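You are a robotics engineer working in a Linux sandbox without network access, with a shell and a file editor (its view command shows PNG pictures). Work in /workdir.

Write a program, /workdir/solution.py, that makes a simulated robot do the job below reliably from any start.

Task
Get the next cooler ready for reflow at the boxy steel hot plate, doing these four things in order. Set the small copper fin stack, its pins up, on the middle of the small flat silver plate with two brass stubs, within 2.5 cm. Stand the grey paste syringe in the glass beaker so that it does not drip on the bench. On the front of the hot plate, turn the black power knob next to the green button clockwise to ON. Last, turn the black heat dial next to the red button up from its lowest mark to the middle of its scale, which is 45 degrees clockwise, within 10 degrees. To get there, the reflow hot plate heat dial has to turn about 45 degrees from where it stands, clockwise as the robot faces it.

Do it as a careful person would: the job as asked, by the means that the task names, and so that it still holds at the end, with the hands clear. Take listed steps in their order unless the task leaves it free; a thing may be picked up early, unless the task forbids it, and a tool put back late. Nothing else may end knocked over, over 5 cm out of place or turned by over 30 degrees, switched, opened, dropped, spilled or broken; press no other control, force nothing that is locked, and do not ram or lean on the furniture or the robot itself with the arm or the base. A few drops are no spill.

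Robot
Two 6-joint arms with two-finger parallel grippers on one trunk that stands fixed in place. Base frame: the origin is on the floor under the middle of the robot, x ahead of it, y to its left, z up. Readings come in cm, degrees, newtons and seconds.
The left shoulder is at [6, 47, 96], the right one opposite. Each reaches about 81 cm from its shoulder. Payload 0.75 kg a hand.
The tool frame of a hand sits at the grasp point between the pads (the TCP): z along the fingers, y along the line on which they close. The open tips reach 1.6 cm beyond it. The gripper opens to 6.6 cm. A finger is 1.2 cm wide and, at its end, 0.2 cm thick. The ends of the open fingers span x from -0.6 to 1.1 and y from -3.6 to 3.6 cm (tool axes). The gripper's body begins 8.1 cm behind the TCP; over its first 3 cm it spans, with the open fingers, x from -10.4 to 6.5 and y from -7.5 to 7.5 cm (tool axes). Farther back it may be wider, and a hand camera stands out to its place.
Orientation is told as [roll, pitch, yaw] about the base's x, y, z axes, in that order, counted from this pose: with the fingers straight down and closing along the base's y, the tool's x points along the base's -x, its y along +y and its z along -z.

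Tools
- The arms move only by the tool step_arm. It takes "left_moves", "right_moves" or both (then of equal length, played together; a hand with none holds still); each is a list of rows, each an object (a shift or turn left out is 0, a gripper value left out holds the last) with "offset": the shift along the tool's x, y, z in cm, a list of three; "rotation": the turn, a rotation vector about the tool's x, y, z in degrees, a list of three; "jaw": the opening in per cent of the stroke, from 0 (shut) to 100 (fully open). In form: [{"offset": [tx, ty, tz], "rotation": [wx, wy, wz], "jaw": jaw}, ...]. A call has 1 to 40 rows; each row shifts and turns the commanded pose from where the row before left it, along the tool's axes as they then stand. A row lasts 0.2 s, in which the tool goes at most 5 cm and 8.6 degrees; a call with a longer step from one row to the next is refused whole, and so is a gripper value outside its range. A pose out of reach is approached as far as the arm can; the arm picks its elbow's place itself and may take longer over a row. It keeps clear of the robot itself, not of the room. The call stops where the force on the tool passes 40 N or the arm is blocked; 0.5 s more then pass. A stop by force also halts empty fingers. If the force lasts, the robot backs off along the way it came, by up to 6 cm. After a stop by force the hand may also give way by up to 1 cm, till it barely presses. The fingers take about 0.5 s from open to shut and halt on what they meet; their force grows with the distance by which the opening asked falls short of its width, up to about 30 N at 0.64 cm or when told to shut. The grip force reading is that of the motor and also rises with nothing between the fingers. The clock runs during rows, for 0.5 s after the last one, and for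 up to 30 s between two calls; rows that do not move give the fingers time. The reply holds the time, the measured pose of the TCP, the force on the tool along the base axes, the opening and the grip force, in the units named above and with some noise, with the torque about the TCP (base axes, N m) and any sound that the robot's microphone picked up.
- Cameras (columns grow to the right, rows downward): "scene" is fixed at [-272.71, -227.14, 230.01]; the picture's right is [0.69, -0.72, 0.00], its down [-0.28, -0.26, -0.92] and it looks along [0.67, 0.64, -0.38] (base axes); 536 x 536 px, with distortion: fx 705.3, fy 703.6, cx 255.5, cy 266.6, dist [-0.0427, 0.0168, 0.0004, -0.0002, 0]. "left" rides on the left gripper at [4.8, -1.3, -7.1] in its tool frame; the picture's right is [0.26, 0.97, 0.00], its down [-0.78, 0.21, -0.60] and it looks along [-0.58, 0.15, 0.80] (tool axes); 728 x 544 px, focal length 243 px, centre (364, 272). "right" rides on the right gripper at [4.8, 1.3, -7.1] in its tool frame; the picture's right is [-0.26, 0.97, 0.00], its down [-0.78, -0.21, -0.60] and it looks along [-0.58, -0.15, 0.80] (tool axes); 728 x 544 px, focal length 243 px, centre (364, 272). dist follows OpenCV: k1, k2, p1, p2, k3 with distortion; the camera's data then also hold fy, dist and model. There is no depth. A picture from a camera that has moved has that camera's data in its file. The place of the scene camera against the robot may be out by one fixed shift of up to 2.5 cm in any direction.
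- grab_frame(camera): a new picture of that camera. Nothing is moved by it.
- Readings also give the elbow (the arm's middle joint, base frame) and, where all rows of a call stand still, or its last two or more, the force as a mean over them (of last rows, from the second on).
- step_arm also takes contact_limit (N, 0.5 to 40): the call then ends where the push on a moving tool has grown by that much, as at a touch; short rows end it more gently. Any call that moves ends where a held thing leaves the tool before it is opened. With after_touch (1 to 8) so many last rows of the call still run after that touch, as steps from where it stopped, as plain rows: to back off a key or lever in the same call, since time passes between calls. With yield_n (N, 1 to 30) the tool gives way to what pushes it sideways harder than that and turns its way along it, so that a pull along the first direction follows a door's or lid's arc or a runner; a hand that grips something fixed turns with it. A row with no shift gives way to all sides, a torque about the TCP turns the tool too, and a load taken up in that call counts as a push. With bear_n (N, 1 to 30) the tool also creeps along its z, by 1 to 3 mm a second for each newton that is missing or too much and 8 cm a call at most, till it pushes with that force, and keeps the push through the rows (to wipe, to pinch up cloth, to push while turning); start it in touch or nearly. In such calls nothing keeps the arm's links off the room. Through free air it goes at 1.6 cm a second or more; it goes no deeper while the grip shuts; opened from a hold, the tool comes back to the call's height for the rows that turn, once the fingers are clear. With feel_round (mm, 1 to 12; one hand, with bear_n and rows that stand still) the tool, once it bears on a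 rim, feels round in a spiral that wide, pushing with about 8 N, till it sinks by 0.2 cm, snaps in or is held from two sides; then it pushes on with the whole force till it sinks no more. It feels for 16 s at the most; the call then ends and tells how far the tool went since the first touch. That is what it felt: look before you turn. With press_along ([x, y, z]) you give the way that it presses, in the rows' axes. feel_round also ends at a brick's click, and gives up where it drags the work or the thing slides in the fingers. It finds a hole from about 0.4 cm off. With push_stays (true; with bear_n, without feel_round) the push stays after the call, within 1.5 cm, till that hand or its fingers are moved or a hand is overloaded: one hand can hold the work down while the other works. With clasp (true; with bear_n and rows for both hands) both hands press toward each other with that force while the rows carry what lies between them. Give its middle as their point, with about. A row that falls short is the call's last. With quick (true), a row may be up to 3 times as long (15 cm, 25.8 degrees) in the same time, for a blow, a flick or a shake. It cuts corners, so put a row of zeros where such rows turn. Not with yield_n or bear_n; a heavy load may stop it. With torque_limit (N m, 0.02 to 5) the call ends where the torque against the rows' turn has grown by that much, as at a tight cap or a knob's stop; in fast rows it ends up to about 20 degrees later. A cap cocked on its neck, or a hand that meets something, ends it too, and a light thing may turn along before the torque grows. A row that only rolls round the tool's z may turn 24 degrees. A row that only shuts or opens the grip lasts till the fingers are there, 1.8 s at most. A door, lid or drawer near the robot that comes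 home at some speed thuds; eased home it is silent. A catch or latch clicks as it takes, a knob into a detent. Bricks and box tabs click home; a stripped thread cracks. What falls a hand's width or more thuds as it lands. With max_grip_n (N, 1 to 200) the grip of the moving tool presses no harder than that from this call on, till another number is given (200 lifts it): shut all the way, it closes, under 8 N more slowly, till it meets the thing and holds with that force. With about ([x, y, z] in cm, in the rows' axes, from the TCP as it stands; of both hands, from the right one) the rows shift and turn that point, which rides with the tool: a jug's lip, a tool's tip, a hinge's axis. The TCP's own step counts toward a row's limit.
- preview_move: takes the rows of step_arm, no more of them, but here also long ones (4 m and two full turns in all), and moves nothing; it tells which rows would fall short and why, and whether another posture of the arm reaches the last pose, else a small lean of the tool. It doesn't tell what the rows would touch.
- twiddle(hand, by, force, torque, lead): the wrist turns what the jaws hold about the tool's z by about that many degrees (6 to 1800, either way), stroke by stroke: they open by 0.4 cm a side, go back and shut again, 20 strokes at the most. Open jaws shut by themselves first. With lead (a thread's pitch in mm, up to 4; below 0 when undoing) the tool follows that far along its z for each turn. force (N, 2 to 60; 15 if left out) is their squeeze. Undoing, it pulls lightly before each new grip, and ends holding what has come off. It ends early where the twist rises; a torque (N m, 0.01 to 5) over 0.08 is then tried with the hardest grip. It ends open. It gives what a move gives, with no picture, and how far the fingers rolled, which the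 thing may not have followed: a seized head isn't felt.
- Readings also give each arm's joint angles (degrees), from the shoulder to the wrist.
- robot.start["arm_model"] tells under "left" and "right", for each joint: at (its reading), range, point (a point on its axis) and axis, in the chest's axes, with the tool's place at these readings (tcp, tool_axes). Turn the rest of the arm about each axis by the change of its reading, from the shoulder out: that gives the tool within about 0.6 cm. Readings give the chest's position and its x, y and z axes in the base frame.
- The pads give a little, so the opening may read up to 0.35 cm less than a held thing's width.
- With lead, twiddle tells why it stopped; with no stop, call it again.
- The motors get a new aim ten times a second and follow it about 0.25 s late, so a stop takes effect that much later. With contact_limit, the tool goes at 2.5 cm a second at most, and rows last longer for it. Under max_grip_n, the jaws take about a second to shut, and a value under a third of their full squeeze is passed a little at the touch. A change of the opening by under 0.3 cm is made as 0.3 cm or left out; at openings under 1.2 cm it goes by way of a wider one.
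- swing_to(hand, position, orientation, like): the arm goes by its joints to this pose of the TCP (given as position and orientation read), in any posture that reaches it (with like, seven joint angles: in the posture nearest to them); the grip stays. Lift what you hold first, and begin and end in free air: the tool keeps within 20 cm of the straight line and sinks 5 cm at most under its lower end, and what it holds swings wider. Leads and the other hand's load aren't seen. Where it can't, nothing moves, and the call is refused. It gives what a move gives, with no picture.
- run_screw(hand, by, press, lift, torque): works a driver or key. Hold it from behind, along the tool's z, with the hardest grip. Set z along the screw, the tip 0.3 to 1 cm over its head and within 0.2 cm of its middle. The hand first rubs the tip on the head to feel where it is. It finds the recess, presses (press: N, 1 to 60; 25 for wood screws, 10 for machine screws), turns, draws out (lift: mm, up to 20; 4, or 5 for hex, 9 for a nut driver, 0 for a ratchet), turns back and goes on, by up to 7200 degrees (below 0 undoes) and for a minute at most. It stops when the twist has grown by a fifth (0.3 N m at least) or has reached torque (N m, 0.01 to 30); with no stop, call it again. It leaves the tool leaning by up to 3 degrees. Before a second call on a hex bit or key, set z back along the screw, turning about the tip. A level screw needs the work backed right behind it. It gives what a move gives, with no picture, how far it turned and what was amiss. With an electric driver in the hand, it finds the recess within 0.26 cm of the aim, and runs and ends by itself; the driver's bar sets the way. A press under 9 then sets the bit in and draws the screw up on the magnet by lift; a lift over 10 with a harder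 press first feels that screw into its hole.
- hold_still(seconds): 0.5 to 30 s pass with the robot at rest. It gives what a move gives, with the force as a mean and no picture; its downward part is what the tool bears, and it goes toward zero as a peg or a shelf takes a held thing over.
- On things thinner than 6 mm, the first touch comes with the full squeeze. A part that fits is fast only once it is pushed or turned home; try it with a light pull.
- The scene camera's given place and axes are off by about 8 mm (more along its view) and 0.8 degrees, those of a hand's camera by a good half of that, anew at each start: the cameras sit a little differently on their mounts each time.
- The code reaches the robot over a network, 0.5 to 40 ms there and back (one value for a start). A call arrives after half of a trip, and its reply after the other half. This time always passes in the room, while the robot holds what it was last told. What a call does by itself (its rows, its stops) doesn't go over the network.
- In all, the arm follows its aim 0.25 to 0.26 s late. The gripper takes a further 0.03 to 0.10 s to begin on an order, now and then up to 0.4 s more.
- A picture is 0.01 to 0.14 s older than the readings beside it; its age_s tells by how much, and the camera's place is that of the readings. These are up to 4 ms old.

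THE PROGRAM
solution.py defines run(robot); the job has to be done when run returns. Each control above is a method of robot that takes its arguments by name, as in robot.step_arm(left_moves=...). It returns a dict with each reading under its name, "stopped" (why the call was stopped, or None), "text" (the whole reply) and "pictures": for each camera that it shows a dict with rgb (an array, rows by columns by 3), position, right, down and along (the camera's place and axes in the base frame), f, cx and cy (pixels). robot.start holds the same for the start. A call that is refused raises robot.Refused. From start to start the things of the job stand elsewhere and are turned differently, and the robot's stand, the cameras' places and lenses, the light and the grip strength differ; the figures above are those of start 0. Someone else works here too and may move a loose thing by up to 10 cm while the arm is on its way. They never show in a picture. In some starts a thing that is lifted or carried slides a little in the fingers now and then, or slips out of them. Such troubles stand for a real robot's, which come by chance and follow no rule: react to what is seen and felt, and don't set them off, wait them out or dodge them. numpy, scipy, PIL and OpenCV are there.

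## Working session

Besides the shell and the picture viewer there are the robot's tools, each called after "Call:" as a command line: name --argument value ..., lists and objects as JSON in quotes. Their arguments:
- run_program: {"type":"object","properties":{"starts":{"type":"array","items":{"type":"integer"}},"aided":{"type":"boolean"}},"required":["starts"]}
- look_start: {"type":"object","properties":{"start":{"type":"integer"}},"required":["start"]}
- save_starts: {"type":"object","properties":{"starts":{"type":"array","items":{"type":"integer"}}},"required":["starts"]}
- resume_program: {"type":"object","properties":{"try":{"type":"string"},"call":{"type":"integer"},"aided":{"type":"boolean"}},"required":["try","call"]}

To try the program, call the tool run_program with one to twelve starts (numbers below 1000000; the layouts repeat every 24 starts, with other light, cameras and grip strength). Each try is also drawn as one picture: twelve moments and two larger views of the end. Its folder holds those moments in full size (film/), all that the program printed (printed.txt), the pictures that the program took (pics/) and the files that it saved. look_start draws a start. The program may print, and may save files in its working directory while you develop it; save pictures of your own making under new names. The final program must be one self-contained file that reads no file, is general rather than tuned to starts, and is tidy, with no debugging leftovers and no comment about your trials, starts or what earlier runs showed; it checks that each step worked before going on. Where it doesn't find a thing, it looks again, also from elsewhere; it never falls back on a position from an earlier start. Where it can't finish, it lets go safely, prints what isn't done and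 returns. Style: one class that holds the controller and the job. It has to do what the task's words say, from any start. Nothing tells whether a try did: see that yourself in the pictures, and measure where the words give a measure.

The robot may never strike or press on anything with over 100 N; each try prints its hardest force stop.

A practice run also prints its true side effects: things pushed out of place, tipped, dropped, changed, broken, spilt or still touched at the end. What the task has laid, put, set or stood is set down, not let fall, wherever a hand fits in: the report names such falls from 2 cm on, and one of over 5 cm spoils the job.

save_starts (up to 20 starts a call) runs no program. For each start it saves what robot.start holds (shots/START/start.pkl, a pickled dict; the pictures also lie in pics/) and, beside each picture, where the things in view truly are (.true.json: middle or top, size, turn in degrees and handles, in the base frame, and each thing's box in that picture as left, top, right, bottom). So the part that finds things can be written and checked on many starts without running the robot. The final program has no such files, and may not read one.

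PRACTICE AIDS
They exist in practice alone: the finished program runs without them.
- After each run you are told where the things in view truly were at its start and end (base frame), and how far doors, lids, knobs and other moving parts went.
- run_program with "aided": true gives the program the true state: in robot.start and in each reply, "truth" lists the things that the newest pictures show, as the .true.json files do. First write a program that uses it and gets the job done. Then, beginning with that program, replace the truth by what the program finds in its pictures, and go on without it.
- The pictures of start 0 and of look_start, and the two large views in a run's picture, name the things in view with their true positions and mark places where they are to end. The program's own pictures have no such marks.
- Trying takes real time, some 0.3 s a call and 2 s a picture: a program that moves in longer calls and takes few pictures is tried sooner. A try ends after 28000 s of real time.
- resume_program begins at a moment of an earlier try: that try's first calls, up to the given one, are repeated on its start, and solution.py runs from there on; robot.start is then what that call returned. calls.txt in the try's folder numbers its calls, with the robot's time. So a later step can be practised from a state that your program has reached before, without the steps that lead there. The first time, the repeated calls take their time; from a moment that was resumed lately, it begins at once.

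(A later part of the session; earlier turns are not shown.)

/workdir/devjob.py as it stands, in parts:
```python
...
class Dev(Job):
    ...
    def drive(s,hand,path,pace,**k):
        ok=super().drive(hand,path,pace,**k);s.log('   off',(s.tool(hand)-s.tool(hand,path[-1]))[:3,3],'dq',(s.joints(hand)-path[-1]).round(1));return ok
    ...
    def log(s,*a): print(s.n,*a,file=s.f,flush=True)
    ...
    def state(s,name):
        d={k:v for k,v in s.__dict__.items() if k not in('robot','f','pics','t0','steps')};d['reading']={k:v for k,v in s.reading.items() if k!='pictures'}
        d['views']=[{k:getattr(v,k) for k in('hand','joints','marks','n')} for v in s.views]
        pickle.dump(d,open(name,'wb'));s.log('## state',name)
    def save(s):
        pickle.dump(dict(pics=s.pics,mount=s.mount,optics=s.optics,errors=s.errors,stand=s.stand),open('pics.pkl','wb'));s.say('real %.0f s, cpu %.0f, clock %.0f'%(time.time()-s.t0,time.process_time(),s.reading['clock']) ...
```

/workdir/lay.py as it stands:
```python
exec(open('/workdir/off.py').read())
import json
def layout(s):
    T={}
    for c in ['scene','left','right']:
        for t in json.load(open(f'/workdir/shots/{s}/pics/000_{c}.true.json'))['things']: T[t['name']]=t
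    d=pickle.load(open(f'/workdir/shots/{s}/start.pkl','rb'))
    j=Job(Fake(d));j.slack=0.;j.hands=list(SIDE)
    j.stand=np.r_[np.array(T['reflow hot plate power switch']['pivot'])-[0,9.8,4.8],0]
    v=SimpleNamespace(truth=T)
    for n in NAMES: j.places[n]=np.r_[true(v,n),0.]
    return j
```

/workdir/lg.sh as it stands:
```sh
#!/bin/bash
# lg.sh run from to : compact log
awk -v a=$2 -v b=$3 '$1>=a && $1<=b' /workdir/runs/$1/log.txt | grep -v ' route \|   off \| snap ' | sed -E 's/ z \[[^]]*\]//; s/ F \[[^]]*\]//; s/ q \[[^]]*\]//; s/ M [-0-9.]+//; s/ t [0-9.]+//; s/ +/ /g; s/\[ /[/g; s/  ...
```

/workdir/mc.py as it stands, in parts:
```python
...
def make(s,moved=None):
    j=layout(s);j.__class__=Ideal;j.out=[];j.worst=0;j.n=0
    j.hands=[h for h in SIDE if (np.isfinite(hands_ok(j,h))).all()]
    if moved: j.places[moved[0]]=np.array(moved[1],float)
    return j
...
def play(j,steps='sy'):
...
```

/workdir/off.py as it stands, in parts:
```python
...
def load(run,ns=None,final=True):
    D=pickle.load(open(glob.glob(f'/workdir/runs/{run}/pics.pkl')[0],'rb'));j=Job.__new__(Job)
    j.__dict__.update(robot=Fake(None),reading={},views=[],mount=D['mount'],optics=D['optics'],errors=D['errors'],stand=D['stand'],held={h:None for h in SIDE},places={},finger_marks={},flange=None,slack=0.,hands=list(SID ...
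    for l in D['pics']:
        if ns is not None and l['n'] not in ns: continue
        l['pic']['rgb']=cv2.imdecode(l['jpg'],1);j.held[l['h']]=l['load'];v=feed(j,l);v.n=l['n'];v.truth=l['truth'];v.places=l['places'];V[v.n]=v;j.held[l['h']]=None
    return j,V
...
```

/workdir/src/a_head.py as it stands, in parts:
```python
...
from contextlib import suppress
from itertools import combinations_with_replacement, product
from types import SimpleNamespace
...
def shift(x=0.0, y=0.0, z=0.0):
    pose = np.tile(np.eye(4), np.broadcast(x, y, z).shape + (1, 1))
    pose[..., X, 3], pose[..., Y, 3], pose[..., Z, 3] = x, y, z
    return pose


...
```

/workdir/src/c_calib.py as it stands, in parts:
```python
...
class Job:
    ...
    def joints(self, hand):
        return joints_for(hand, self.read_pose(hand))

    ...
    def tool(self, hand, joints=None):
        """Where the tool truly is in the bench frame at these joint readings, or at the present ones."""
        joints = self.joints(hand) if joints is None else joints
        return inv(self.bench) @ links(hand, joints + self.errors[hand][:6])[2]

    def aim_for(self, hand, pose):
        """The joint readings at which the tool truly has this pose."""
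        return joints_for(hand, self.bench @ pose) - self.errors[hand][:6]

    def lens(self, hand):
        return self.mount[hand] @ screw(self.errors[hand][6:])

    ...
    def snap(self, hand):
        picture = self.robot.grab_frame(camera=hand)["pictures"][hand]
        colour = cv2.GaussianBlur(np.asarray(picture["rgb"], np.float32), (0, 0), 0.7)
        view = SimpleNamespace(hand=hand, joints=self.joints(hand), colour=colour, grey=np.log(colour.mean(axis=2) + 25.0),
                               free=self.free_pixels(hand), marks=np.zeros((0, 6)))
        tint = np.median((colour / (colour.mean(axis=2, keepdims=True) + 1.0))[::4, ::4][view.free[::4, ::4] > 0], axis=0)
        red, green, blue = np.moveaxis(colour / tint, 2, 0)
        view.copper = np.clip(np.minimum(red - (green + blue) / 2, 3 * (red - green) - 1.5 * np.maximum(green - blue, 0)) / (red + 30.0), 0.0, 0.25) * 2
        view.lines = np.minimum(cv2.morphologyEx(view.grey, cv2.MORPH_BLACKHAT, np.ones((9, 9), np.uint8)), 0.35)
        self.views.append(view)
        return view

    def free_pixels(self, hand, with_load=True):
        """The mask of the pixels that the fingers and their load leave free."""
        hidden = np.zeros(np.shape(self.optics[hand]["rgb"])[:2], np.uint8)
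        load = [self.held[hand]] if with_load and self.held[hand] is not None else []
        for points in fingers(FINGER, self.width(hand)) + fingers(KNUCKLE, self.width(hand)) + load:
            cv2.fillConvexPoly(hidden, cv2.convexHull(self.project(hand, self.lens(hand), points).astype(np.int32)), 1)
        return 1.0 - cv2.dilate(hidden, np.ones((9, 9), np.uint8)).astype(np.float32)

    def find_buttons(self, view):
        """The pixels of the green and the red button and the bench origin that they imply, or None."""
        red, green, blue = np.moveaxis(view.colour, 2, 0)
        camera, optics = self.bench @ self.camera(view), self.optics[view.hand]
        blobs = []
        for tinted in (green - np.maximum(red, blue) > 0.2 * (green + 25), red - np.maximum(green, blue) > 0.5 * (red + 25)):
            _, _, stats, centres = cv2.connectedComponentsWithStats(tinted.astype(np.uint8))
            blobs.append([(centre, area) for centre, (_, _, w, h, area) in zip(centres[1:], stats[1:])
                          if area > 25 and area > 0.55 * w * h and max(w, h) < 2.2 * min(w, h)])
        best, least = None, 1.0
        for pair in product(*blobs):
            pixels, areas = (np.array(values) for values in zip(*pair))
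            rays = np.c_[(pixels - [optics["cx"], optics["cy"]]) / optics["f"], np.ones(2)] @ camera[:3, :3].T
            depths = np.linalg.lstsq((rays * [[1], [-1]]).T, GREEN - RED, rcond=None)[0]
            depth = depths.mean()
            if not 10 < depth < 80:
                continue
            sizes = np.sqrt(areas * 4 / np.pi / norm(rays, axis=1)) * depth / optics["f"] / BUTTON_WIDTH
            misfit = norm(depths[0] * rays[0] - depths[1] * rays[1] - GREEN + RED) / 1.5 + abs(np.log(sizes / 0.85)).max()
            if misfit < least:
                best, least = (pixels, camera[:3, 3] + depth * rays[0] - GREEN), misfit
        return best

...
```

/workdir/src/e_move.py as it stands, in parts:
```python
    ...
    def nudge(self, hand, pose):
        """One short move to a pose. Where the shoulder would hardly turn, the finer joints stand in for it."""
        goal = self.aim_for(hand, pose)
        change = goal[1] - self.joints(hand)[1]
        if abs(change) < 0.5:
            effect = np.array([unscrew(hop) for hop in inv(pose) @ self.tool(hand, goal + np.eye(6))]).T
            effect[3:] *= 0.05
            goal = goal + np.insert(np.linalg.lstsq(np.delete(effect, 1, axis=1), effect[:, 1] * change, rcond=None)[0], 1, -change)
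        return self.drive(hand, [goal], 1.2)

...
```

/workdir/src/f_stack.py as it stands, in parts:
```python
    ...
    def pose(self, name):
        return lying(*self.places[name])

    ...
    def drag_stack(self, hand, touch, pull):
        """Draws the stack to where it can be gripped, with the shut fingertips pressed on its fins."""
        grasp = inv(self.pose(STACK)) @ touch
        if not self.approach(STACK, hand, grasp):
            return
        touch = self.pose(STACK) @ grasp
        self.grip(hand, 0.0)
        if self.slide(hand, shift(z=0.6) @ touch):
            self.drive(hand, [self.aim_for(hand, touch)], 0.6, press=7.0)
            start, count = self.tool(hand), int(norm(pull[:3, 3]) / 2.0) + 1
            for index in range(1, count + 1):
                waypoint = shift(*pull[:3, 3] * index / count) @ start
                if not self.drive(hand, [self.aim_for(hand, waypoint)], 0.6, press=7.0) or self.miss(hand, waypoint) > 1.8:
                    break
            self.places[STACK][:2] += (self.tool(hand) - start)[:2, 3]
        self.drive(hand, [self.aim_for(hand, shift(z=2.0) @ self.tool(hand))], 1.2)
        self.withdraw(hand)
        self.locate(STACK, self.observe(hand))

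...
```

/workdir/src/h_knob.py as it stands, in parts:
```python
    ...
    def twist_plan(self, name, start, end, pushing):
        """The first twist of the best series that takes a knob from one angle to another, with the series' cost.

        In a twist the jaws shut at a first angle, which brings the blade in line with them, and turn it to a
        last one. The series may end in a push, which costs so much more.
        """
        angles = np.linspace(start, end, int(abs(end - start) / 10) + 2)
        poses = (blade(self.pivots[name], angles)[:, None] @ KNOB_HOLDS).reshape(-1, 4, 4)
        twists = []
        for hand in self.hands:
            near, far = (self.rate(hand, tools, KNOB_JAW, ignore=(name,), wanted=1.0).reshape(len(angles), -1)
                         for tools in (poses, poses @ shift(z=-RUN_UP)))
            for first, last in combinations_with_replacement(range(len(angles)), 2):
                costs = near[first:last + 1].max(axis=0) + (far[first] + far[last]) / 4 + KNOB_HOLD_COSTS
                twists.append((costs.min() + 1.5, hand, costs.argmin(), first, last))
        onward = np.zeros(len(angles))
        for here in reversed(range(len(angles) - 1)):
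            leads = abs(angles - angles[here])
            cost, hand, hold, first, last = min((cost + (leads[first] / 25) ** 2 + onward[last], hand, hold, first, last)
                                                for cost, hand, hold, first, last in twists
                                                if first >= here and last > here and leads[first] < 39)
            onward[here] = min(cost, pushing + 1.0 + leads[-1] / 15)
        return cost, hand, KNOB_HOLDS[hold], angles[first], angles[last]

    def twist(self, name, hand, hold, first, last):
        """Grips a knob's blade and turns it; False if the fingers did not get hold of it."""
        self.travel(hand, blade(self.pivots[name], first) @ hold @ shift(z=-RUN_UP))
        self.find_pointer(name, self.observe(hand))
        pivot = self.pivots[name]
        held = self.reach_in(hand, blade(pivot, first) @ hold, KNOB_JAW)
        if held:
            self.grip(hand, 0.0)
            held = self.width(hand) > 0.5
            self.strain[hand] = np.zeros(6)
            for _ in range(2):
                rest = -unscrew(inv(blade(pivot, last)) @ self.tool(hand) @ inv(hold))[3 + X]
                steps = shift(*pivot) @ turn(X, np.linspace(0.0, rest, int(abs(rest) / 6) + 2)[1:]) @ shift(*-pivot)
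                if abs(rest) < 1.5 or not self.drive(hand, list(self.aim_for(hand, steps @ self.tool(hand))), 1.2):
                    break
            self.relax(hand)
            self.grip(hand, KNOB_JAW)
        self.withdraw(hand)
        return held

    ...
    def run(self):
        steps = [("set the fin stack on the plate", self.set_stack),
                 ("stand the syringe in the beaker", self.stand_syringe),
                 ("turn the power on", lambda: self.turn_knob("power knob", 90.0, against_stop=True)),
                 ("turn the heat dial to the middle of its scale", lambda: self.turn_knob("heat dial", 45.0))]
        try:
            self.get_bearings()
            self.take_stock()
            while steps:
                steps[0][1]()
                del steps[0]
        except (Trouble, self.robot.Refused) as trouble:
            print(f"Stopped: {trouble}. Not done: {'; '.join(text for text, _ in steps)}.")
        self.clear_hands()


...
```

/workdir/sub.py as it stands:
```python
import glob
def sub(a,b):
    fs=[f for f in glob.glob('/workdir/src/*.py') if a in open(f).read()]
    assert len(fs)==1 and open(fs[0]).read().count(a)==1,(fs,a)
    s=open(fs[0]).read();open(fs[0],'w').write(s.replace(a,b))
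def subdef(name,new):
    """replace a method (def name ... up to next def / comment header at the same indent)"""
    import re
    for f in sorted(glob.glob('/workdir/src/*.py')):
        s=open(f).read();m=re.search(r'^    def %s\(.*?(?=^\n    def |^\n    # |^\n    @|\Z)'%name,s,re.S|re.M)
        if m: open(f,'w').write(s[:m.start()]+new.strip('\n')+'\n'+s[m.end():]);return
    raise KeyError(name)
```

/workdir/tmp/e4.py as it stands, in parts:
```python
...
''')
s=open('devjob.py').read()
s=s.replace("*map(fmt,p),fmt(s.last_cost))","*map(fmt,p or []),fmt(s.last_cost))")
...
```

```bash
cd /workdir; cat > tmp/e5.py <<'E'
from sub import *
sub('''    def lens(self, hand):''','''    def follow(self, hand, poses):
        """The joint readings for a series of poses from the present one on, as far as the joints can follow it."""
        path = np.unwrap([self.joints(hand), *self.aim_for(hand, poses)], period=360.0, axis=0)[1:]
        return list(path[np.logical_and.accumulate(abs(path[:, [3, 5]]).max(axis=1) < JOINT_HIGH[5] + 4.0)])

    def lens(self, hand):''')
sub('''        goal = self.aim_for(hand, pose)
        change = goal[1]''','''        if not (path := self.follow(hand, pose[None])):
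            return False
        goal = path[0]
        change = goal[1]''')
sub('''                if abs(rest) < 1.5 or not self.drive(hand, list(self.aim_for(hand, steps @ self.tool(hand))), 1.2):
''','''                path = self.follow(hand, steps @ self.tool(hand))
                if abs(rest) < 1.5 or not path or not self.drive(hand, path, 1.2):
''')
sub('''            for first, last in combinations_with_replacement(range(len(angles)), 2):
                costs = near[first:last + 1].max(axis=0) + (far[first] + far[last]) / 4 + KNOB_HOLD_COSTS
''','''            swings = abs(np.diff(self.aim_for(hand, poses).reshape(len(angles), -1, 6), axis=0)).max(axis=2)
            for first, last in combinations_with_replacement(range(len(angles)), 2):
                costs = near[first:last + 1].max(axis=0) + (far[first] + far[last]) / 4 + KNOB_HOLD_COSTS
                costs += (swings[first:last].max(axis=0, initial=0.0) / 28) ** 4
''')
# memory
sub('''        view = SimpleNamespace(hand=hand, joints=self.joints(hand), colour=colour, grey=np.log(colour.mean(axis=2) + 25.0),
                               free=self.free_pixels(hand), marks=np.zeros((0, 6)))
''','''        view = SimpleNamespace(hand=hand, joints=self.joints(hand), marks=np.zeros((0, 6)), free=self.free_pixels(hand),
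                               colour=colour.astype(np.uint8), grey=np.log(colour.mean(axis=2) + 25.0))
''')
sub("red, green, blue = np.moveaxis(view.colour, 2, 0)","red, green, blue = np.moveaxis(view.colour, 2, 0) + 0.5")
sub('''    def free_pixels(self''','''    def forget_pictures(self):
        """Keeps of the views so far only what the calibration needs."""
        self.views = [SimpleNamespace(hand=view.hand, joints=view.joints, marks=view.marks) for view in self.views]

    def free_pixels(self''')
sub('''            while steps:
''','''            while steps:
                self.forget_pictures()
''')
s=open('devjob.py').read()
s=s.replace("{k:getattr(v,k) for k in('hand','joints','marks','n')}","{k:getattr(v,k) for k in('hand','joints','marks')}")
s=s.replace("clock %.0f'%(time.time()-s.t0,time.process_time(),s.reading['clock'])","clock %.0f, %d MB'%(time.time()-s.t0,time.process_time(),s.reading['clock'],__import__('resource').getrusage(0).ru_maxrss/1000)")
open('devjob.py','w').write(s)
E
PYTHONPATH=. python3 tmp/e5.py; python3 -c "
import pickle;d=pickle.load(open('shots/0/start.pkl','rb'))
for j in d['arm_model']['right']['joints'] if 'joints' in d['arm_model']['right'] else d['arm_model']['right'].items(): print(j)"
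cat > tmp/t46.py <<'E'
__name__='x';exec(open('/workdir/mc.py').read())
for s in range(24):
    t=time.time();j=make(s);play(j,'sph');print(s,*j.out,'%.0f'%(time.time()-t),flush=True)
E
python3 tmp/t46.py
```

```text
('at', [48.9, -4.05, 0.0, 80.78, -0.01, 103.78, 48.78])
('range', [[-175.0, 175.0], [-104.0, 70.0], [0.0, 0.0], [2.0, 178.0], [-175.0, 175.0], [-105.0, 126.0], [-175.0, 175.0]])
('point', [[6.0, -47.0, -4.8], [6.0, -47.0, 0.0], [6.0, -47.0, 0.0], [8.51, -44.12, 30.35], [21.31, -29.45, 34.94], [27.71, -22.12, 37.23], [27.65, -22.19, 26.76]])
('axis', [[0.0, 0.0, 1.0], [-0.7536, 0.6573, 0.0], [0.0, 0.0, 0.0], [-0.7536, 0.6573, 0.0], [0.6398, 0.7335, 0.2296], [-0.7536, 0.6574, -0.0002], [-0.0058, -0.0069, -1.0]])
('slides', [False, False, False, False, False, False, False])
('tcp', [27.6, -22.25, 17.26])
('tool_axes', [[-1.0, -0.0012, 0.005], [-0.0013, 1.0, -0.0068], [-0.005, -0.0069, -1.0]])
0 drag[-12.   0.] r5.5 l0.9 | | tr64:8.4 tr92:3.7 tr45:2.1 7
1 drag[-8.  8.] l0.8 | | tl46:11.6 tl92:7.3 tr45:2.0 8
2 r6.6 r1.2 | | tr46:6.2 tr92:3.7 tr45:1.9 10
3 l1.0 | | tl92:3.5 tr45:2.0 4
4 drag[-7.  7.] l0.1 | | tl92:3.7 tl9:14.0 tr45:10.7 7
5 l2.0 | | tl92:4.5 tr45:1.8 4
6 l0.7 | | tl92:5.2 tr45:2.6 3
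7 r3.0 | | tl55:10.6 pl98:3.0 tr45:1.8 3
8 l0.4 | | tl74:5.3 tl92:1.5 tl45:3.2 4
9 l2.2 | | tl92:3.7 tl9:11.0 tr45:7.6 5
10 l0.7 | | tl55:7.8 tr92:3.3 tr45:1.8 3
11 r2.1 | | tl46:4.7 tl92:2.5 tr45:1.7 4
12 r2.5 | | tl55:9.5 tr92:6.4 tr45:1.5 4
13 l0.6 | | tl92:3.7 tr45:5.1 4
14 drag[-5.  5.] l1.3 | | tl46:4.6 tl92:2.5 tr45:1.7 9
15 drag[-12.   0.] l1.4 | | tr64:8.4 tr92:3.7 tr45:2.2 4
16 l0.6 | | tl64:5.5 tl92:2.4 tr45:1.7 5
17 r2.3 | | tr64:8.1 tr92:2.9 tr45:1.6 3
18 drag[-7.  0.] l0.4 | | tl92:5.0 tr45:1.5 8
19 drag[-4. -4.] r5.9 l0.1 | | tl55:8.1 tl92:4.5 tr45:1.9 8
20 l4.2 | | tl55:9.5 tl92:6.3 tr45:3.0 2
21 drag[-9. -4.] r2.8 | | tr64:8.0 tr92:2.9 tr45:6.7 7
22 l0.4 | | tl92:3.7 tl45:3.5 7
23 r6.3 l2.2 | | tl92:5.2 tr45:2.2 8
```

```bash
cd /workdir; cat > tmp/e6.py <<'E'
from sub import *
subdef('follow','''
    def follow(self, hand, poses):
        """The same for a series of poses from the present one on, with no joint going the long way round."""
        return list(np.unwrap([self.joints(hand), *self.aim_for(hand, np.array(poses))], period=360.0, axis=0)[1:])
''')
sub('''        if not (path := self.follow(hand, pose[None])):
            return False
        goal = path[0]
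''','''        goal = self.follow(hand, [pose])[0]
''')
sub('''                path = self.follow(hand, steps @ self.tool(hand))
''','''                path = list(takewhile(lambda joints: abs(joints).max() < 170.0, self.follow(hand, steps @ self.tool(hand))))
''')
sub("combinations_with_replacement, product","combinations_with_replacement, product, takewhile")
sub("self.drive(hand, [self.aim_for(hand, touch)], 0.6, press=7.0)","self.drive(hand, self.follow(hand, [touch]), 0.6, press=7.0)")
sub("self.drive(hand, [self.aim_for(hand, waypoint)], 0.6, press=7.0)","self.drive(hand, self.follow(hand, [waypoint]), 0.6, press=7.0)")
sub("self.drive(hand, [self.aim_for(hand, shift(z=2.0) @ self.tool(hand))], 1.2)","self.drive(hand, self.follow(hand, [shift(z=2.0) @ self.tool(hand)]), 1.2)")
E
PYTHONPATH=. python3 tmp/e6.py; grep -H '## moved' runs/*/log.txt | cut -c1-150; ./lg.sh 021_start43 100 106
```

```text
runs/014_start15/log.txt:166 ## moved syringe [ -4.2 -49.1   6.2] [ 12.8 -65.  -83.4] hand P[ -5.5 -48.6  10.7]
runs/014_start21/log.txt:179 ## moved syringe [  1.3 -53.    7.2] [  7.8 -59.5 -82.5] hand P[  0.9 -53.3  11.4]
runs/014_start21/log.txt:180 ## moved syringe [  7.8 -59.5 -82.5] [  8.2 -57.2 -84.1] hand P[ -0.1 -52.3  11.5]
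runs/014_start4/log.txt:136 ## moved beaker [-12.9 -14.6   4.7] [-13.2 -14.3   4.7] hand P[-13.8 -13.8  11.4]
runs/015_start1/log.txt:49 ## moved fin stack [-9.  -4.   1.1] [-7.3  3.4  1.1] hand P[-11.6  -6.8   8.6]
runs/015_start15/log.txt:49 ## moved fin stack [-7.6  8.6  1.1] [-16.5   9.1   1.1] hand P[-11.8   7.3   8. ]
runs/015_start15/log.txt:130 ## moved beaker [-23.2  -8.5   4.8] [-23.6  -8.    4.7] hand P[-24.1  -7.6  10.7]
runs/017_start10/log.txt:47 ## moved fin stack [-11.1   8.5   1.1] [-10.1  11.2   1.1] hand P[-13.2  11.8   7.5]
runs/017_start10/log.txt:113 ## moved beaker [-24.3 -11.7   4.8] [-23.1 -12.6   4.8] hand P[-24.9 -11.6  16.9]
runs/018_start14/log.txt:59 ## moved fin stack [-6.4 -7.6  1.1] [-8.4 -5.7  1.1] hand P[-8.4 -5.5  4. ]
runs/018_start22/log.txt:114 ## moved beaker [-25.5 -21.9   4.7] [-25.6 -21.5   4.7] hand P[-25.7 -20.3  12. ]
runs/018_start23/log.txt:49 ## moved fin stack [-12.7  -6.3   1.2] [-11.  -13.3   1.1] hand P[-14.   -7.1   7.9]
runs/018_start28/log.txt:103 ## moved beaker [-12.9 -14.6   4.7] [ -5.5 -18.7   4.7] hand P[-23.   -4.8   7.6]
runs/021_start23/log.txt:79 ## moved fin stack [-15.3  -6.6   1.1] [ -8.4 -11.9   1.1] hand P[-19.2  -3.6   7.1]
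runs/021_start29/log.txt:108 ## moved beaker [-24.   -3.7   4.7] [-24.3  -3.6   4.7] hand P[-25.1  -3.3  11.1]
runs/021_start36/log.txt:48 ## moved fin stack [ -8.1 -16.8   1.1] [ -6.  -20.5   1.1] hand P[ -8.  -22.    6.7]
runs/021_start36/log.txt:49 ## moved fin stack [ -6.  -20.5   1.1] [ -3.5 -25.    1.1] hand P[ -7.9 -22.    6.6]
runs/021_start43/log.txt:102 ## moved fin stack [-23.    6.    1.1] [-19.9   5.6   1.1] hand P[-24.2   6.6   8.2]
runs/021_start43/log.txt:103 ## moved fin stack [-19.9   5.6   1.1] [-14.8   5.    1.1] hand P[-24.1   6.5   8. ]
100 find fin stack [100] [-23. 6.1 0.24 0.] true [-23. 6. 1.1 0. 0.] [1.0, 0.43, 0.23, 0.38, 0.21, 1.15]
100 ## plan fin stack left 6 None 0.1
101 right 24 p [-34.48 -41.98 31.93] w 6.59 0.0 S [-23. 6. 1.1 0. 0.]
102 left 22 p [-24.17 6.6 8.15] w 6.59 0.0 S [-19.9 5.6 1.1 0. 0.]
102 ## moved fin stack [-23. 6. 1.1] [-19.9 5.6 1.1] hand P[-24.2 6.6 8.2]
103 left 1 p [-24.14 6.53 8.04] w 6.59 0.0 S [-14.8 5. 1.1 0. 0.]
103 ## moved fin stack [-19.9 5.6 1.1] [-14.8 5. 1.1] hand P[-24.1 6.5 8.]
104 find fin stack [104] [-14.8 5.01 2.45 0.] true [-14.8 5. 1.1 0. 0.] [0.79, 0.61, 0.1, 0.17, 0.15, 0.16]
105 left 6 p [-32.65 8.42 21.44] w 6.59 0.1 S [-14.8 5. 1.1 0. 0.]
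106 left 1 p [-32.85 8.63 21.38] w 6.59 0.2 S [-14.8 5. 1.1 0. 0.]
```

Call:
run_program --starts '[23,26,27,29,34,35,36,37]' --aided true

```text
start 23: the program ran to its end; ended at 407 s after 232 calls; force stops 0; side effects: none; picture: runs/022_start23/film.png
truly, at the start (base frame, cm): pasted fin stack middle [50.1, -5.8, 86.1], turned 43.0 degrees; dull cold plate middle [55.1, 17.3, 85.7], turned -27.0 degrees; paste syringe middle [36.8, -2.9, 85.9], turned 36.0 degrees; glass beaker middle [40.0, -17.6, 89.7], turned 90.0 degrees; reflow hot plate power switch middle [61.8, 9.8, 89.8], turned to 0.0 degrees (shut 0.0, open 90.0); reflow hot plate heat dial middle [61.8, -10.8, 91.0], turned to 0.0 degrees (shut 0.0, open 90.0); contact thermometer middle [47.5, -30.0, 86.2], turned 70.0 degrees; reflow hot plate stop button middle [62.3, -3.4, 89.8], slid to -0.0 (shut 0.0, open 0.4); reflow hot plate start button middle [62.3, 2.2, 89.8], slid to -0.0 (shut 0.0, open 0.4)
truly, at the end (base frame, cm): pasted fin stack middle [54.6, 17.5, 87.5], turned -12.0 degrees; dull cold plate middle [55.1, 17.3, 85.7], turned -27.0 degrees; paste syringe middle [39.6, -16.6, 90.7], turned -59.0 degrees; glass beaker middle [40.0, -17.6, 89.7], turned 90.0 degrees; reflow hot plate power switch middle [61.8, 9.8, 89.8], turned to 90.0 degrees (shut 0.0, open 90.0); reflow hot plate heat dial middle [61.8, -10.8, 91.0], turned to 45.2 degrees (shut 0.0, open 90.0); contact thermometer middle [47.5, -30.0, 86.2], turned 70.0 degrees; new filter cartridge middle [50.0, 57.0, 87.0], turned -87.0 degrees; fume extractor filter door middle [68.2, 54.5, 100.6], turned to 0.0 degrees (shut 0.0, open 110.0)
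truly, parts that move: reflow hot plate power switch turns from 0 (shut) to 90 (open) degrees: 0 at the start, 0 to 90 on the way, 90 at the end; reflow hot plate heat dial turns from 0 (shut) to 90 (open) degrees: 0 at the start, 0 to 45.2 on the way, 45.2 at the end; reflow hot plate stop button slides from 0 (shut) to 4 (open) mm: -0 at the start, -0 to -0 on the way, -0 at the end; reflow hot plate start button slides from 0 (shut) to 4 (open) mm: -0 at the start, -0 to -0 on the way, -0 at the end; fume extractor filter door turns from 0 (shut) to 110 (open) degrees: 0 at the start, 0 to 0 on the way, 0 at the end; soldering bench solder drawer slides from 0 (shut) to 384 (open) mm: 0 at the start, 0 to 0 on the way, 0 at the end; soldering bench fins drawer slides from 0 (shut) to 384 (open) mm: 0 at the start, 0 to 0 on the way, 0 at the end; fume extractor power switch turns from 0 (shut) to 90 (open) degrees: 0 at the start, 0 to 0 on the way, 0 at the end
46 plan fin stack right 6 P[-16.  -6.   0.] 5.8
62 in-hand jump fin stack [ 0.2 -0.1 -0.1] [ 1.2 -0.5  4.7] z 7.3
62 STOP stopped in row 4 (right hand): the held thing left P[-13.2  -5.6   7.3]
62 SLIP fin stack P[-13.2  -5.6   7.3]
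68 fell to [-13.2  -6.    1.1  55.    0. ]
75 plan fin stack right 6 P[-16.  -6.   0.] 5.8
106 plan fin stack left 12 None 1.3
126 in-hand jump fin stack [ 0.2 -0.   0.1] [ 0.3 -0.   0.6] z 6.3
142 stack off by 0.4
142 plan syringe right 280 None 3.7
185 flange [-24.6 -15.3  10.7] 0.63 true [-23.3 -16.6   5.7 -59.   72. ]
206 twist power knob left 37-92 cost 5.0 -> 90.0 True
229 twist heat dial right 9-45 cost 2.3 -> 45.2 True
232 real 521 s, cpu 110, clock 407, 253 MB

start 26: the program ran to its end; ended at 417 s after 242 calls; force stops 0; side effects: none; picture: runs/022_start26/film.png
truly, at the start (base frame, cm): pasted fin stack middle [47.8, -26.6, 86.1], turned -170.0 degrees; dull cold plate middle [43.2, 5.5, 85.7], turned -73.0 degrees; paste syringe middle [35.6, -12.7, 85.9], turned 141.0 degrees; glass beaker middle [35.0, -29.7, 89.7], turned 90.0 degrees; reflow hot plate power switch middle [56.8, -5.2, 89.8], turned to 0.0 degrees (shut 0.0, open 90.0); reflow hot plate heat dial middle [56.8, -25.8, 91.0], turned to 0.0 degrees (shut 0.0, open 90.0); contact thermometer middle [42.5, -42.1, 86.2], turned 70.0 degrees; reflow hot plate stop button middle [57.3, -18.4, 89.8], slid to -0.0 (shut 0.0, open 0.4); reflow hot plate start button middle [57.3, -12.8, 89.8], slid to -0.0 (shut 0.0, open 0.4)
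truly, at the end (base frame, cm): pasted fin stack middle [42.9, 6.3, 87.5], turned -87.0 degrees; dull cold plate middle [43.2, 5.5, 85.7], turned -73.0 degrees; paste syringe middle [36.0, -30.0, 90.8], turned 141.0 degrees; glass beaker middle [35.0, -29.7, 89.7], turned 90.0 degrees; reflow hot plate power switch middle [56.8, -5.2, 89.8], turned to 90.0 degrees (shut 0.0, open 90.0); reflow hot plate heat dial middle [56.8, -25.8, 91.0], turned to 45.6 degrees (shut 0.0, open 90.0); contact thermometer middle [42.5, -42.1, 86.2], turned 70.0 degrees; new filter cartridge middle [45.0, 42.0, 87.0], turned -87.0 degrees; fume extractor filter door middle [63.2, 39.5, 100.6], turned to 0.0 degrees (shut 0.0, open 110.0); unbrazed chamber middle [44.1, 68.5, 85.2], turned -85.0 degrees; fume extractor power switch middle [62.8, 46.0, 91.0], turned to 0.0 degrees (shut 0.0, open 90.0)
truly, parts that move: reflow hot plate power switch turns from 0 (shut) to 90 (open) degrees: 0 at the start, 0 to 90 on the way, 90 at the end; reflow hot plate heat dial turns from 0 (shut) to 90 (open) degrees: 0 at the start, 0 to 45.6 on the way, 45.6 at the end; reflow hot plate stop button slides from 0 (shut) to 4 (open) mm: -0 at the start, -0 to -0 on the way, -0 at the end; reflow hot plate start button slides from 0 (shut) to 4 (open) mm: -0 at the start, -0 to -0 on the way, -0 at the end; fume extractor filter door turns from 0 (shut) to 110 (open) degrees: 0 at the start, 0 to 0 on the way, 0 at the end; fume extractor power switch turns from 0 (shut) to 90 (open) degrees: 0 at the start, 0 to 0 on the way, 0 at the end; soldering bench solder drawer slides from 0 (shut) to 384 (open) mm: 0 at the start, 0 to 0 on the way, 0 at the end; soldering bench fins drawer slides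 from 0 (shut) to 384 (open) mm: 0 at the start, 0 to 0 on the way, 0 at the end
46 find syringe 14 None true [-22.3   2.3   0.9 141.    0. ] 0.59
57 plan fin stack right 24 P[-9. -6.  0.] 6.8
87 plan fin stack right 30 None 1.2
106 find cold plate 1 None true [-15.   21.4 -73. ] 0.46
125 stack off by 0.1
125 plan syringe right 84 None 2.8
126 moved syringe [-22.3   2.3   0.9] [-21.1  -4.9   0.9] hand P[-18.3  -0.6   7.3]
135 plan syringe right 60 None 4.7
175 flange [-20.5 -15.3  10.7] 0.70 true [-21.9 -15.    5.8 141.   76. ]
196 twist power knob right 18-55 cost 6.5 -> 53.7 True
217 twist power knob right 64-92 cost 4.0 -> 90.0 True
239 twist heat dial right 0-45 cost 1.9 -> 45.6 True
242 real 563 s, cpu 131, clock 417, 272 MB

start 27: the program ran to its end; ended at 301 s after 173 calls; force stops 0; side effects: none; picture: runs/022_start27/film.png
truly, at the start (base frame, cm): pasted fin stack middle [51.8, -3.8, 86.1], turned 134.0 degrees; dull cold plate middle [44.1, 20.9, 85.7], turned 16.0 degrees; paste syringe middle [32.8, 2.9, 85.9], turned 100.0 degrees; glass beaker middle [31.4, -12.9, 89.7], turned 86.0 degrees; reflow hot plate power switch middle [56.8, 14.8, 89.8], turned to 0.0 degrees (shut 0.0, open 90.0); reflow hot plate heat dial middle [56.8, -5.8, 91.0], turned to 0.0 degrees (shut 0.0, open 90.0); contact thermometer middle [42.5, -27.1, 86.2], turned 70.0 degrees; reflow hot plate start button middle [57.3, 7.3, 89.8], slid to -0.0 (shut 0.0, open 0.4); reflow hot plate stop button middle [57.3, 1.6, 89.8], slid to -0.0 (shut 0.0, open 0.4)
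truly, at the end (base frame, cm): pasted fin stack middle [43.4, 20.6, 87.5], turned -165.0 degrees; dull cold plate middle [44.1, 20.9, 85.7], turned 16.0 degrees; paste syringe middle [30.9, -13.4, 90.8], turned 78.0 degrees; glass beaker middle [31.4, -12.8, 89.7], turned 87.0 degrees; reflow hot plate power switch middle [56.8, 14.8, 89.8], turned to 90.0 degrees (shut 0.0, open 90.0); reflow hot plate heat dial middle [56.8, -5.8, 91.0], turned to 45.0 degrees (shut 0.0, open 90.0); contact thermometer middle [42.5, -27.1, 86.2], turned 70.0 degrees; new filter cartridge middle [45.0, 62.0, 87.0], turned -87.0 degrees; fume extractor filter door middle [63.2, 59.5, 100.6], turned to 0.0 degrees (shut 0.0, open 110.0)
truly, parts that move: reflow hot plate power switch turns from 0 (shut) to 90 (open) degrees: 0 at the start, 0 to 90 on the way, 90 at the end; reflow hot plate heat dial turns from 0 (shut) to 90 (open) degrees: 0 at the start, 0 to 45 on the way, 45 at the end; reflow hot plate start button slides from 0 (shut) to 4 (open) mm: -0 at the start, -0 to -0 on the way, -0 at the end; reflow hot plate stop button slides from 0 (shut) to 4 (open) mm: -0 at the start, -0 to -0 on the way, -0 at the end; fume extractor filter door turns from 0 (shut) to 110 (open) degrees: 0 at the start, 0 to 0 on the way, 0 at the end; soldering bench solder drawer slides from 0 (shut) to 384 (open) mm: 0 at the start, 0 to 0 on the way, 0 at the end; soldering bench fins drawer slides from 0 (shut) to 384 (open) mm: 0 at the start, 0 to 0 on the way, 0 at the end
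46 plan fin stack left 30 None 0.8
81 stack off by 0.2
81 plan syringe left 28 None 3.6
127 flange [-28.2 -19.5  10.7] 0.46 true [-27.  -18.4   5.8  78.   72. ]
147 twist power knob left 28-92 cost 3.6 -> 90.0 True
170 twist heat dial right 9-45 cost 2.1 -> 45.0 True
173 real 429 s, cpu 82, clock 301, 253 MB

start 29: the program ran to its end; ended at 310 s after 172 calls; force stops 0; side effects: none; picture: runs/022_start29/film.png
truly, at the start (base frame, cm): pasted fin stack middle [47.8, -6.9, 86.1], turned 97.0 degrees; dull cold plate middle [48.7, 16.9, 85.7], turned 161.0 degrees; paste syringe middle [34.7, 4.1, 85.9], turned -118.0 degrees; glass beaker middle [33.9, -8.7, 89.7], turned -59.0 degrees; reflow hot plate power switch middle [56.8, 4.8, 89.8], turned to 0.0 degrees (shut 0.0, open 90.0); reflow hot plate heat dial middle [56.8, -15.8, 91.0], turned to 0.0 degrees (shut 0.0, open 90.0); reflow hot plate stop button middle [57.3, -8.4, 89.8], slid to -0.0 (shut 0.0, open 0.4); reflow hot plate start button middle [57.3, -2.8, 89.8], slid to -0.0 (shut 0.0, open 0.4); contact thermometer middle [50.8, -28.6, 86.2], turned 70.0 degrees
truly, at the end (base frame, cm): pasted fin stack middle [49.3, 16.4, 87.5], turned 175.0 degrees; dull cold plate middle [48.6, 16.9, 85.7], turned 161.0 degrees; paste syringe middle [34.4, -9.4, 90.7], turned 145.0 degrees; glass beaker middle [33.6, -8.6, 89.7], turned -60.0 degrees; reflow hot plate power switch middle [56.8, 4.8, 89.8], turned to 90.0 degrees (shut 0.0, open 90.0); reflow hot plate heat dial middle [56.8, -15.8, 91.0], turned to 45.2 degrees (shut 0.0, open 90.0); new filter cartridge middle [45.0, 52.0, 87.0], turned -87.0 degrees; fume extractor filter door middle [63.2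, 49.5, 100.6], turned to 0.0 degrees (shut 0.0, open 110.0); contact thermometer middle [50.8, -28.6, 86.2], turned 70.0 degrees; fume extractor power switch middle [62.8, 56.0, 91.0], turned to 0.0 degrees (shut 0.0, open 90.0)
truly, parts that move: reflow hot plate power switch turns from 0 (shut) to 90 (open) degrees: 0 at the start, 0 to 90 on the way, 90 at the end; reflow hot plate heat dial turns from 0 (shut) to 90 (open) degrees: 0 at the start, 0 to 45.2 on the way, 45.2 at the end; reflow hot plate stop button slides from 0 (shut) to 4 (open) mm: -0 at the start, -0 to -0 on the way, -0 at the end; reflow hot plate start button slides from 0 (shut) to 4 (open) mm: -0 at the start, -0 to -0 on the way, -0 at the end; fume extractor filter door turns from 0 (shut) to 110 (open) degrees: 0 at the start, 0 to 0 on the way, 0 at the end; fume extractor power switch turns from 0 (shut) to 90 (open) degrees: 0 at the start, 0 to 0 on the way, 0 at the end; soldering bench solder drawer slides from 0 (shut) to 384 (open) mm: 0 at the start, 0 to 0 on the way, 0 at the end
46 plan fin stack left 33 None 1.9
81 stack off by 0.3
81 plan syringe left 84 None 2.8
112 moved beaker [-24.   -3.8   4.7] [-24.3  -3.6   4.7] hand P[-25.1  -3.3  11.1]
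125 flange [-21.6  -4.2  10.7] 0.44 true [-23.5  -4.4   5.7 145.   72. ]
147 twist power knob left 37-92 cost 4.5 -> 90.0 True
169 twist heat dial right 0-45 cost 1.8 -> 45.2 True
172 real 430 s, cpu 78, clock 310, 254 MB

start 34: the program ran to its end; ended at 322 s after 192 calls; force stops 0; side effects: none; picture: runs/022_start34/film.png
truly, at the start (base frame, cm): pasted fin stack middle [51.8, -1.5, 86.1], turned -54.0 degrees; dull cold plate middle [56.7, 13.1, 85.7], turned 129.0 degrees; paste syringe middle [40.7, 1.0, 85.9], turned 121.0 degrees; glass beaker middle [38.5, -21.7, 89.7], turned -83.0 degrees; reflow hot plate power switch middle [61.8, -0.2, 89.8], turned to 0.0 degrees (shut 0.0, open 90.0); reflow hot plate heat dial middle [61.8, -20.8, 91.0], turned to 0.0 degrees (shut 0.0, open 90.0); reflow hot plate start button middle [62.3, -7.8, 89.8], slid to -0.0 (shut 0.0, open 0.4); reflow hot plate stop button middle [62.3, -13.4, 89.8], slid to -0.0 (shut 0.0, open 0.4)
truly, at the end (base frame, cm): pasted fin stack middle [57.2, 12.6, 87.5], turned -52.0 degrees; dull cold plate middle [56.7, 13.1, 85.7], turned 129.0 degrees; paste syringe middle [46.9, -22.2, 90.7], turned -72.0 degrees; glass beaker middle [47.4, -22.5, 89.7], turned -85.0 degrees; reflow hot plate power switch middle [61.8, -0.2, 89.8], turned to 90.0 degrees (shut 0.0, open 90.0); reflow hot plate heat dial middle [61.8, -20.8, 91.0], turned to 44.9 degrees (shut 0.0, open 90.0); new filter cartridge middle [50.0, 47.0, 87.0], turned -87.0 degrees; contact thermometer middle [52.0, -33.6, 86.2], turned 70.0 degrees; fume extractor filter door middle [68.2, 44.5, 100.6], turned to 0.0 degrees (shut 0.0, open 110.0)
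truly, parts that move: reflow hot plate power switch turns from 0 (shut) to 90 (open) degrees: 0 at the start, 0 to 90 on the way, 90 at the end; reflow hot plate heat dial turns from 0 (shut) to 90 (open) degrees: 0 at the start, 0 to 44.9 on the way, 44.9 at the end; reflow hot plate start button slides from 0 (shut) to 4 (open) mm: -0 at the start, -0 to -0 on the way, -0 at the end; reflow hot plate stop button slides from 0 (shut) to 4 (open) mm: -0 at the start, -0 to -0 on the way, -0 at the end; fume extractor filter door turns from 0 (shut) to 110 (open) degrees: 0 at the start, 0 to 0 on the way, 0 at the end; soldering bench solder drawer slides from 0 (shut) to 384 (open) mm: 0 at the start, 0 to 0 on the way, 0 at the end; fume extractor fan turns from 0 (shut) to 360 (open) degrees: 0 at the start, 0 to 0 on the way, 0 at the end
46 plan fin stack left 30 None 0.8
80 stack off by 0.2
80 plan syringe right 85 None 3.3
82 moved beaker [-24.4 -11.7   4.7] [-15.5 -12.5   4.7] hand P[-21.3   5.7   7.7]
126 flange [-15.1 -11.8  10.7] 0.62 true [-16.  -12.2   5.7 -72.   90. ]
147 twist power knob left 18-55 cost 7.9 -> 54.6 True
169 twist power knob right 73-92 cost 3.3 -> 90.0 True
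189 twist heat dial right 27-45 cost 4.5 -> 44.9 True
192 real 440 s, cpu 92, clock 322, 254 MB

start 35: the program ran to its end; ended at 315 s after 187 calls; force stops 0; side effects: none; picture: runs/022_start35/film.png
truly, at the start (base frame, cm): pasted fin stack middle [50.1, 1.4, 86.1], turned -114.0 degrees; dull cold plate middle [38.5, 12.0, 85.7], turned 171.0 degrees; paste syringe middle [35.6, -4.7, 85.9], turned -47.0 degrees; glass beaker middle [34.4, -20.9, 89.7], turned 27.0 degrees; reflow hot plate power switch middle [56.8, 4.8, 89.8], turned to 0.0 degrees (shut 0.0, open 90.0); reflow hot plate heat dial middle [56.8, -15.8, 91.0], turned to 0.0 degrees (shut 0.0, open 90.0); reflow hot plate stop button middle [57.4, -8.4, 89.8], slid to -0.0 (shut 0.0, open 0.4); contact thermometer middle [49.4, -28.6, 86.2], turned 70.0 degrees; reflow hot plate start button middle [57.4, -2.7, 89.8], slid to -0.0 (shut 0.0, open 0.4)
truly, at the end (base frame, cm): pasted fin stack middle [39.6, 11.8, 87.5], turned -128.0 degrees; dull cold plate middle [38.5, 12.0, 85.7], turned 171.0 degrees; paste syringe middle [34.7, -21.1, 90.7], turned 40.0 degrees; glass beaker middle [34.4, -20.9, 89.7], turned 27.0 degrees; reflow hot plate power switch middle [56.8, 4.8, 89.8], turned to 90.0 degrees (shut 0.0, open 90.0); reflow hot plate heat dial middle [56.8, -15.8, 91.0], turned to 46.4 degrees (shut 0.0, open 90.0); new filter cartridge middle [45.0, 52.0, 87.0], turned -87.0 degrees; contact thermometer middle [49.4, -28.6, 86.2], turned 70.0 degrees; fume extractor filter door middle [63.2, 49.5, 100.6], turned to 0.0 degrees (shut 0.0, open 110.0); fume extractor power switch middle [62.8, 56.0, 91.0], turned to 0.0 degrees (shut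 0.0, open 90.0)
truly, parts that move: reflow hot plate power switch turns from 0 (shut) to 90 (open) degrees: 0 at the start, 0 to 90 on the way, 90 at the end; reflow hot plate heat dial turns from 0 (shut) to 90 (open) degrees: 0 at the start, 0 to 46.4 on the way, 46.4 at the end; reflow hot plate stop button slides from 0 (shut) to 4 (open) mm: -0 at the start, -0 to -0 on the way, -0 at the end; reflow hot plate start button slides from 0 (shut) to 4 (open) mm: -0 at the start, -0 to -0 on the way, -0 at the end; fume extractor filter door turns from 0 (shut) to 110 (open) degrees: 0 at the start, 0 to 0 on the way, 0 at the end; fume extractor power switch turns from 0 (shut) to 90 (open) degrees: 0 at the start, 0 to 0 on the way, 0 at the end; fume extractor fan turns from 0 (shut) to 360 (open) degrees: 0 at the start, 0 to 0 on the way, 0 at the end; soldering bench solder drawer slides from 0 (shut) to 384 (open) mm: 0 at the start, 0 to 0 on the way, 0 at the end
46 plan fin stack right 12 None 2.1
79 stack off by 0.2
79 plan syringe right 84 None 2.8
120 flange [-22.5 -15.5  10.7] 0.59 true [-23.2 -16.1   5.7  40.   90. ]
141 twist power knob left 18-55 cost 4.8 -> 55.3 True
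163 twist power knob left 55-92 cost 2.4 -> 90.0 True
184 twist heat dial right 0-45 cost 1.7 -> 46.4 True
187 real 438 s, cpu 91, clock 315, 252 MB

start 36: the program ran to its end; ended at 318 s after 191 calls; force stops 0; side effects: none; picture: runs/022_start36/film.png
truly, at the start (base frame, cm): pasted fin stack middle [49.8, -21.8, 86.1], turned -80.0 degrees; dull cold plate middle [51.4, 4.6, 85.7], turned -27.0 degrees; paste syringe middle [34.8, -10.9, 85.9], turned 63.0 degrees; glass beaker middle [31.6, -35.5, 89.7], turned -174.0 degrees; reflow hot plate power switch middle [56.8, 4.8, 89.8], turned to 0.0 degrees (shut 0.0, open 90.0); reflow hot plate heat dial middle [56.8, -15.8, 91.0], turned to 0.0 degrees (shut 0.0, open 90.0); contact thermometer middle [42.5, -38.2, 86.2], turned 70.0 degrees; reflow hot plate start button middle [57.3, -2.8, 89.8], slid to -0.0 (shut 0.0, open 0.4); reflow hot plate stop button middle [57.3, -8.4, 89.8], slid to -0.0 (shut 0.0, open 0.4)
truly, at the end (base frame, cm): pasted fin stack middle [50.5, 4.8, 87.5], turned -147.0 degrees; dull cold plate middle [51.3, 4.5, 85.7], turned -27.0 degrees; paste syringe middle [31.8, -34.5, 90.8], turned -77.0 degrees; glass beaker middle [31.6, -35.5, 89.7], turned -174.0 degrees; reflow hot plate power switch middle [56.8, 4.8, 89.8], turned to 90.0 degrees (shut 0.0, open 90.0); reflow hot plate heat dial middle [56.8, -15.8, 91.0], turned to 45.5 degrees (shut 0.0, open 90.0); contact thermometer middle [42.5, -38.2, 86.2], turned 70.0 degrees; new filter cartridge middle [45.0, 52.0, 87.0], turned -87.0 degrees; fume extractor filter door middle [63.2, 49.5, 100.6], turned to 0.0 degrees (shut 0.0, open 110.0); fume extractor power switch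 middle [62.8, 56.0, 91.0], turned to 0.0 degrees (shut 0.0, open 90.0)
truly, parts that move: reflow hot plate power switch turns from 0 (shut) to 90 (open) degrees: 0 at the start, 0 to 90 on the way, 90 at the end; reflow hot plate heat dial turns from 0 (shut) to 90 (open) degrees: 0 at the start, 0 to 45.5 on the way, 45.5 at the end; reflow hot plate start button slides from 0 (shut) to 4 (open) mm: -0 at the start, -0 to -0 on the way, -0 at the end; reflow hot plate stop button slides from 0 (shut) to 4 (open) mm: -0 at the start, -0 to -0 on the way, -0 at the end; fume extractor filter door turns from 0 (shut) to 110 (open) degrees: 0 at the start, 0 to 0 on the way, 0 at the end; fume extractor power switch turns from 0 (shut) to 90 (open) degrees: 0 at the start, 0 to 0 on the way, 0 at the end; soldering bench solder drawer slides from 0 (shut) to 384 (open) mm: 0 at the start, 0 to 0 on the way, 0 at the end; soldering bench fins drawer slides from 0 (shut) to 384 (open) mm: 0 at the start, 0 to 0 on the way, 0 at the end
46 plan fin stack right 15 None 2.5
81 stack off by 0.1
81 plan syringe right 280 None 3.7
124 flange [-27.3 -28.3  10.7] 0.72 true [-26.1 -29.5   5.8 -77.   75. ]
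142 twist power knob left 28-55 cost 9.3 -> 55.5 True
166 twist power knob right 83-92 cost 6.4 -> 90.0 True
188 twist heat dial right 0-45 cost 1.5 -> 45.5 True
191 real 434 s, cpu 90, clock 318, 253 MB

start 37: the program ran to its end; ended at 333 s after 179 calls; force stops 0; side effects: none; picture: runs/022_start37/film.png
truly, at the start (base frame, cm): pasted fin stack middle [50.3, 0.3, 86.1], turned 153.0 degrees; dull cold plate middle [41.0, 17.5, 85.7], turned -104.0 degrees; paste syringe middle [39.0, 3.3, 85.9], turned -85.0 degrees; glass beaker middle [42.3, -14.5, 89.7], turned -104.0 degrees; force stand middle [-148.1, -17.8, 97.5], turned -90.0 degrees; reflow hot plate power switch middle [56.8, 4.8, 89.8], turned to 0.0 degrees (shut 0.0, open 90.0); reflow hot plate heat dial middle [56.8, -15.8, 91.0], turned to 0.0 degrees (shut 0.0, open 90.0); reflow hot plate stop button middle [57.3, -8.4, 89.8], slid to -0.0 (shut 0.0, open 0.4); reflow hot plate start button middle [57.3, -2.8, 89.8], slid to -0.0 (shut 0.0, open 0.4); contact thermometer middle [42.5, -31.8, 86.2], turned 70.0 degrees
truly, at the end (base frame, cm): pasted fin stack middle [41.4, 18.8, 87.5], turned 77.0 degrees; dull cold plate middle [41.0, 17.5, 85.7], turned -104.0 degrees; paste syringe middle [41.8, -14.5, 90.7], turned -94.0 degrees; glass beaker middle [42.1, -14.4, 89.7], turned -105.0 degrees; force stand middle [-148.1, -17.8, 97.5], turned -90.0 degrees; reflow hot plate power switch middle [56.8, 4.8, 89.8], turned to 90.0 degrees (shut 0.0, open 90.0); reflow hot plate heat dial middle [56.8, -15.8, 91.0], turned to 44.8 degrees (shut 0.0, open 90.0); contact thermometer middle [42.5, -31.8, 86.2], turned 70.0 degrees; new filter cartridge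 middle [45.0, 52.0, 87.0], turned -87.0 degrees; fume extractor filter door middle [63.2, 49.5, 100.6], turned to 0.0 degrees (shut 0.0, open 110.0); fume extractor power switch middle [62.8, 56.0, 91.0], turned to 0.0 degrees (shut 0.0, open 90.0)
truly, parts that move: reflow hot plate power switch turns from 0 (shut) to 90 (open) degrees: 0 at the start, 0 to 90 on the way, 90 at the end; reflow hot plate heat dial turns from 0 (shut) to 90 (open) degrees: 0 at the start, 0 to 44.8 on the way, 44.8 at the end; reflow hot plate stop button slides from 0 (shut) to 4 (open) mm: -0 at the start, -0 to -0 on the way, -0 at the end; reflow hot plate start button slides from 0 (shut) to 4 (open) mm: -0 at the start, -0 to -0 on the way, -0 at the end; fume extractor filter door turns from 0 (shut) to 110 (open) degrees: 0 at the start, 0 to 0 on the way, 0 at the end; fume extractor power switch turns from 0 (shut) to 90 (open) degrees: 0 at the start, 0 to 0 on the way, 0 at the end; soldering bench solder drawer slides from 0 (shut) to 384 (open) mm: 0 at the start, 0 to 0 on the way, 0 at the end; fume extractor fan turns from 0 (shut) to 360 (open) degrees: 0 at the start, 0 to 0 on the way, 0 at the end
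46 plan fin stack left 27 None 0.7
77 find cold plate 1 None true [ -16.7   23.4 -104. ] 0.56
83 stack off by 0.5
83 plan syringe left 84 None 2.9
131 flange [-16.4 -10.3  10.7] 0.69 true [-16.1  -9.5   5.7 -94.   90. ]
153 twist power knob left 28-92 cost 3.7 -> 90.0 True
176 twist heat dial right 27-45 cost 4.4 -> 44.8 True
179 real 473 s, cpu 99, clock 333, 254 MB
```

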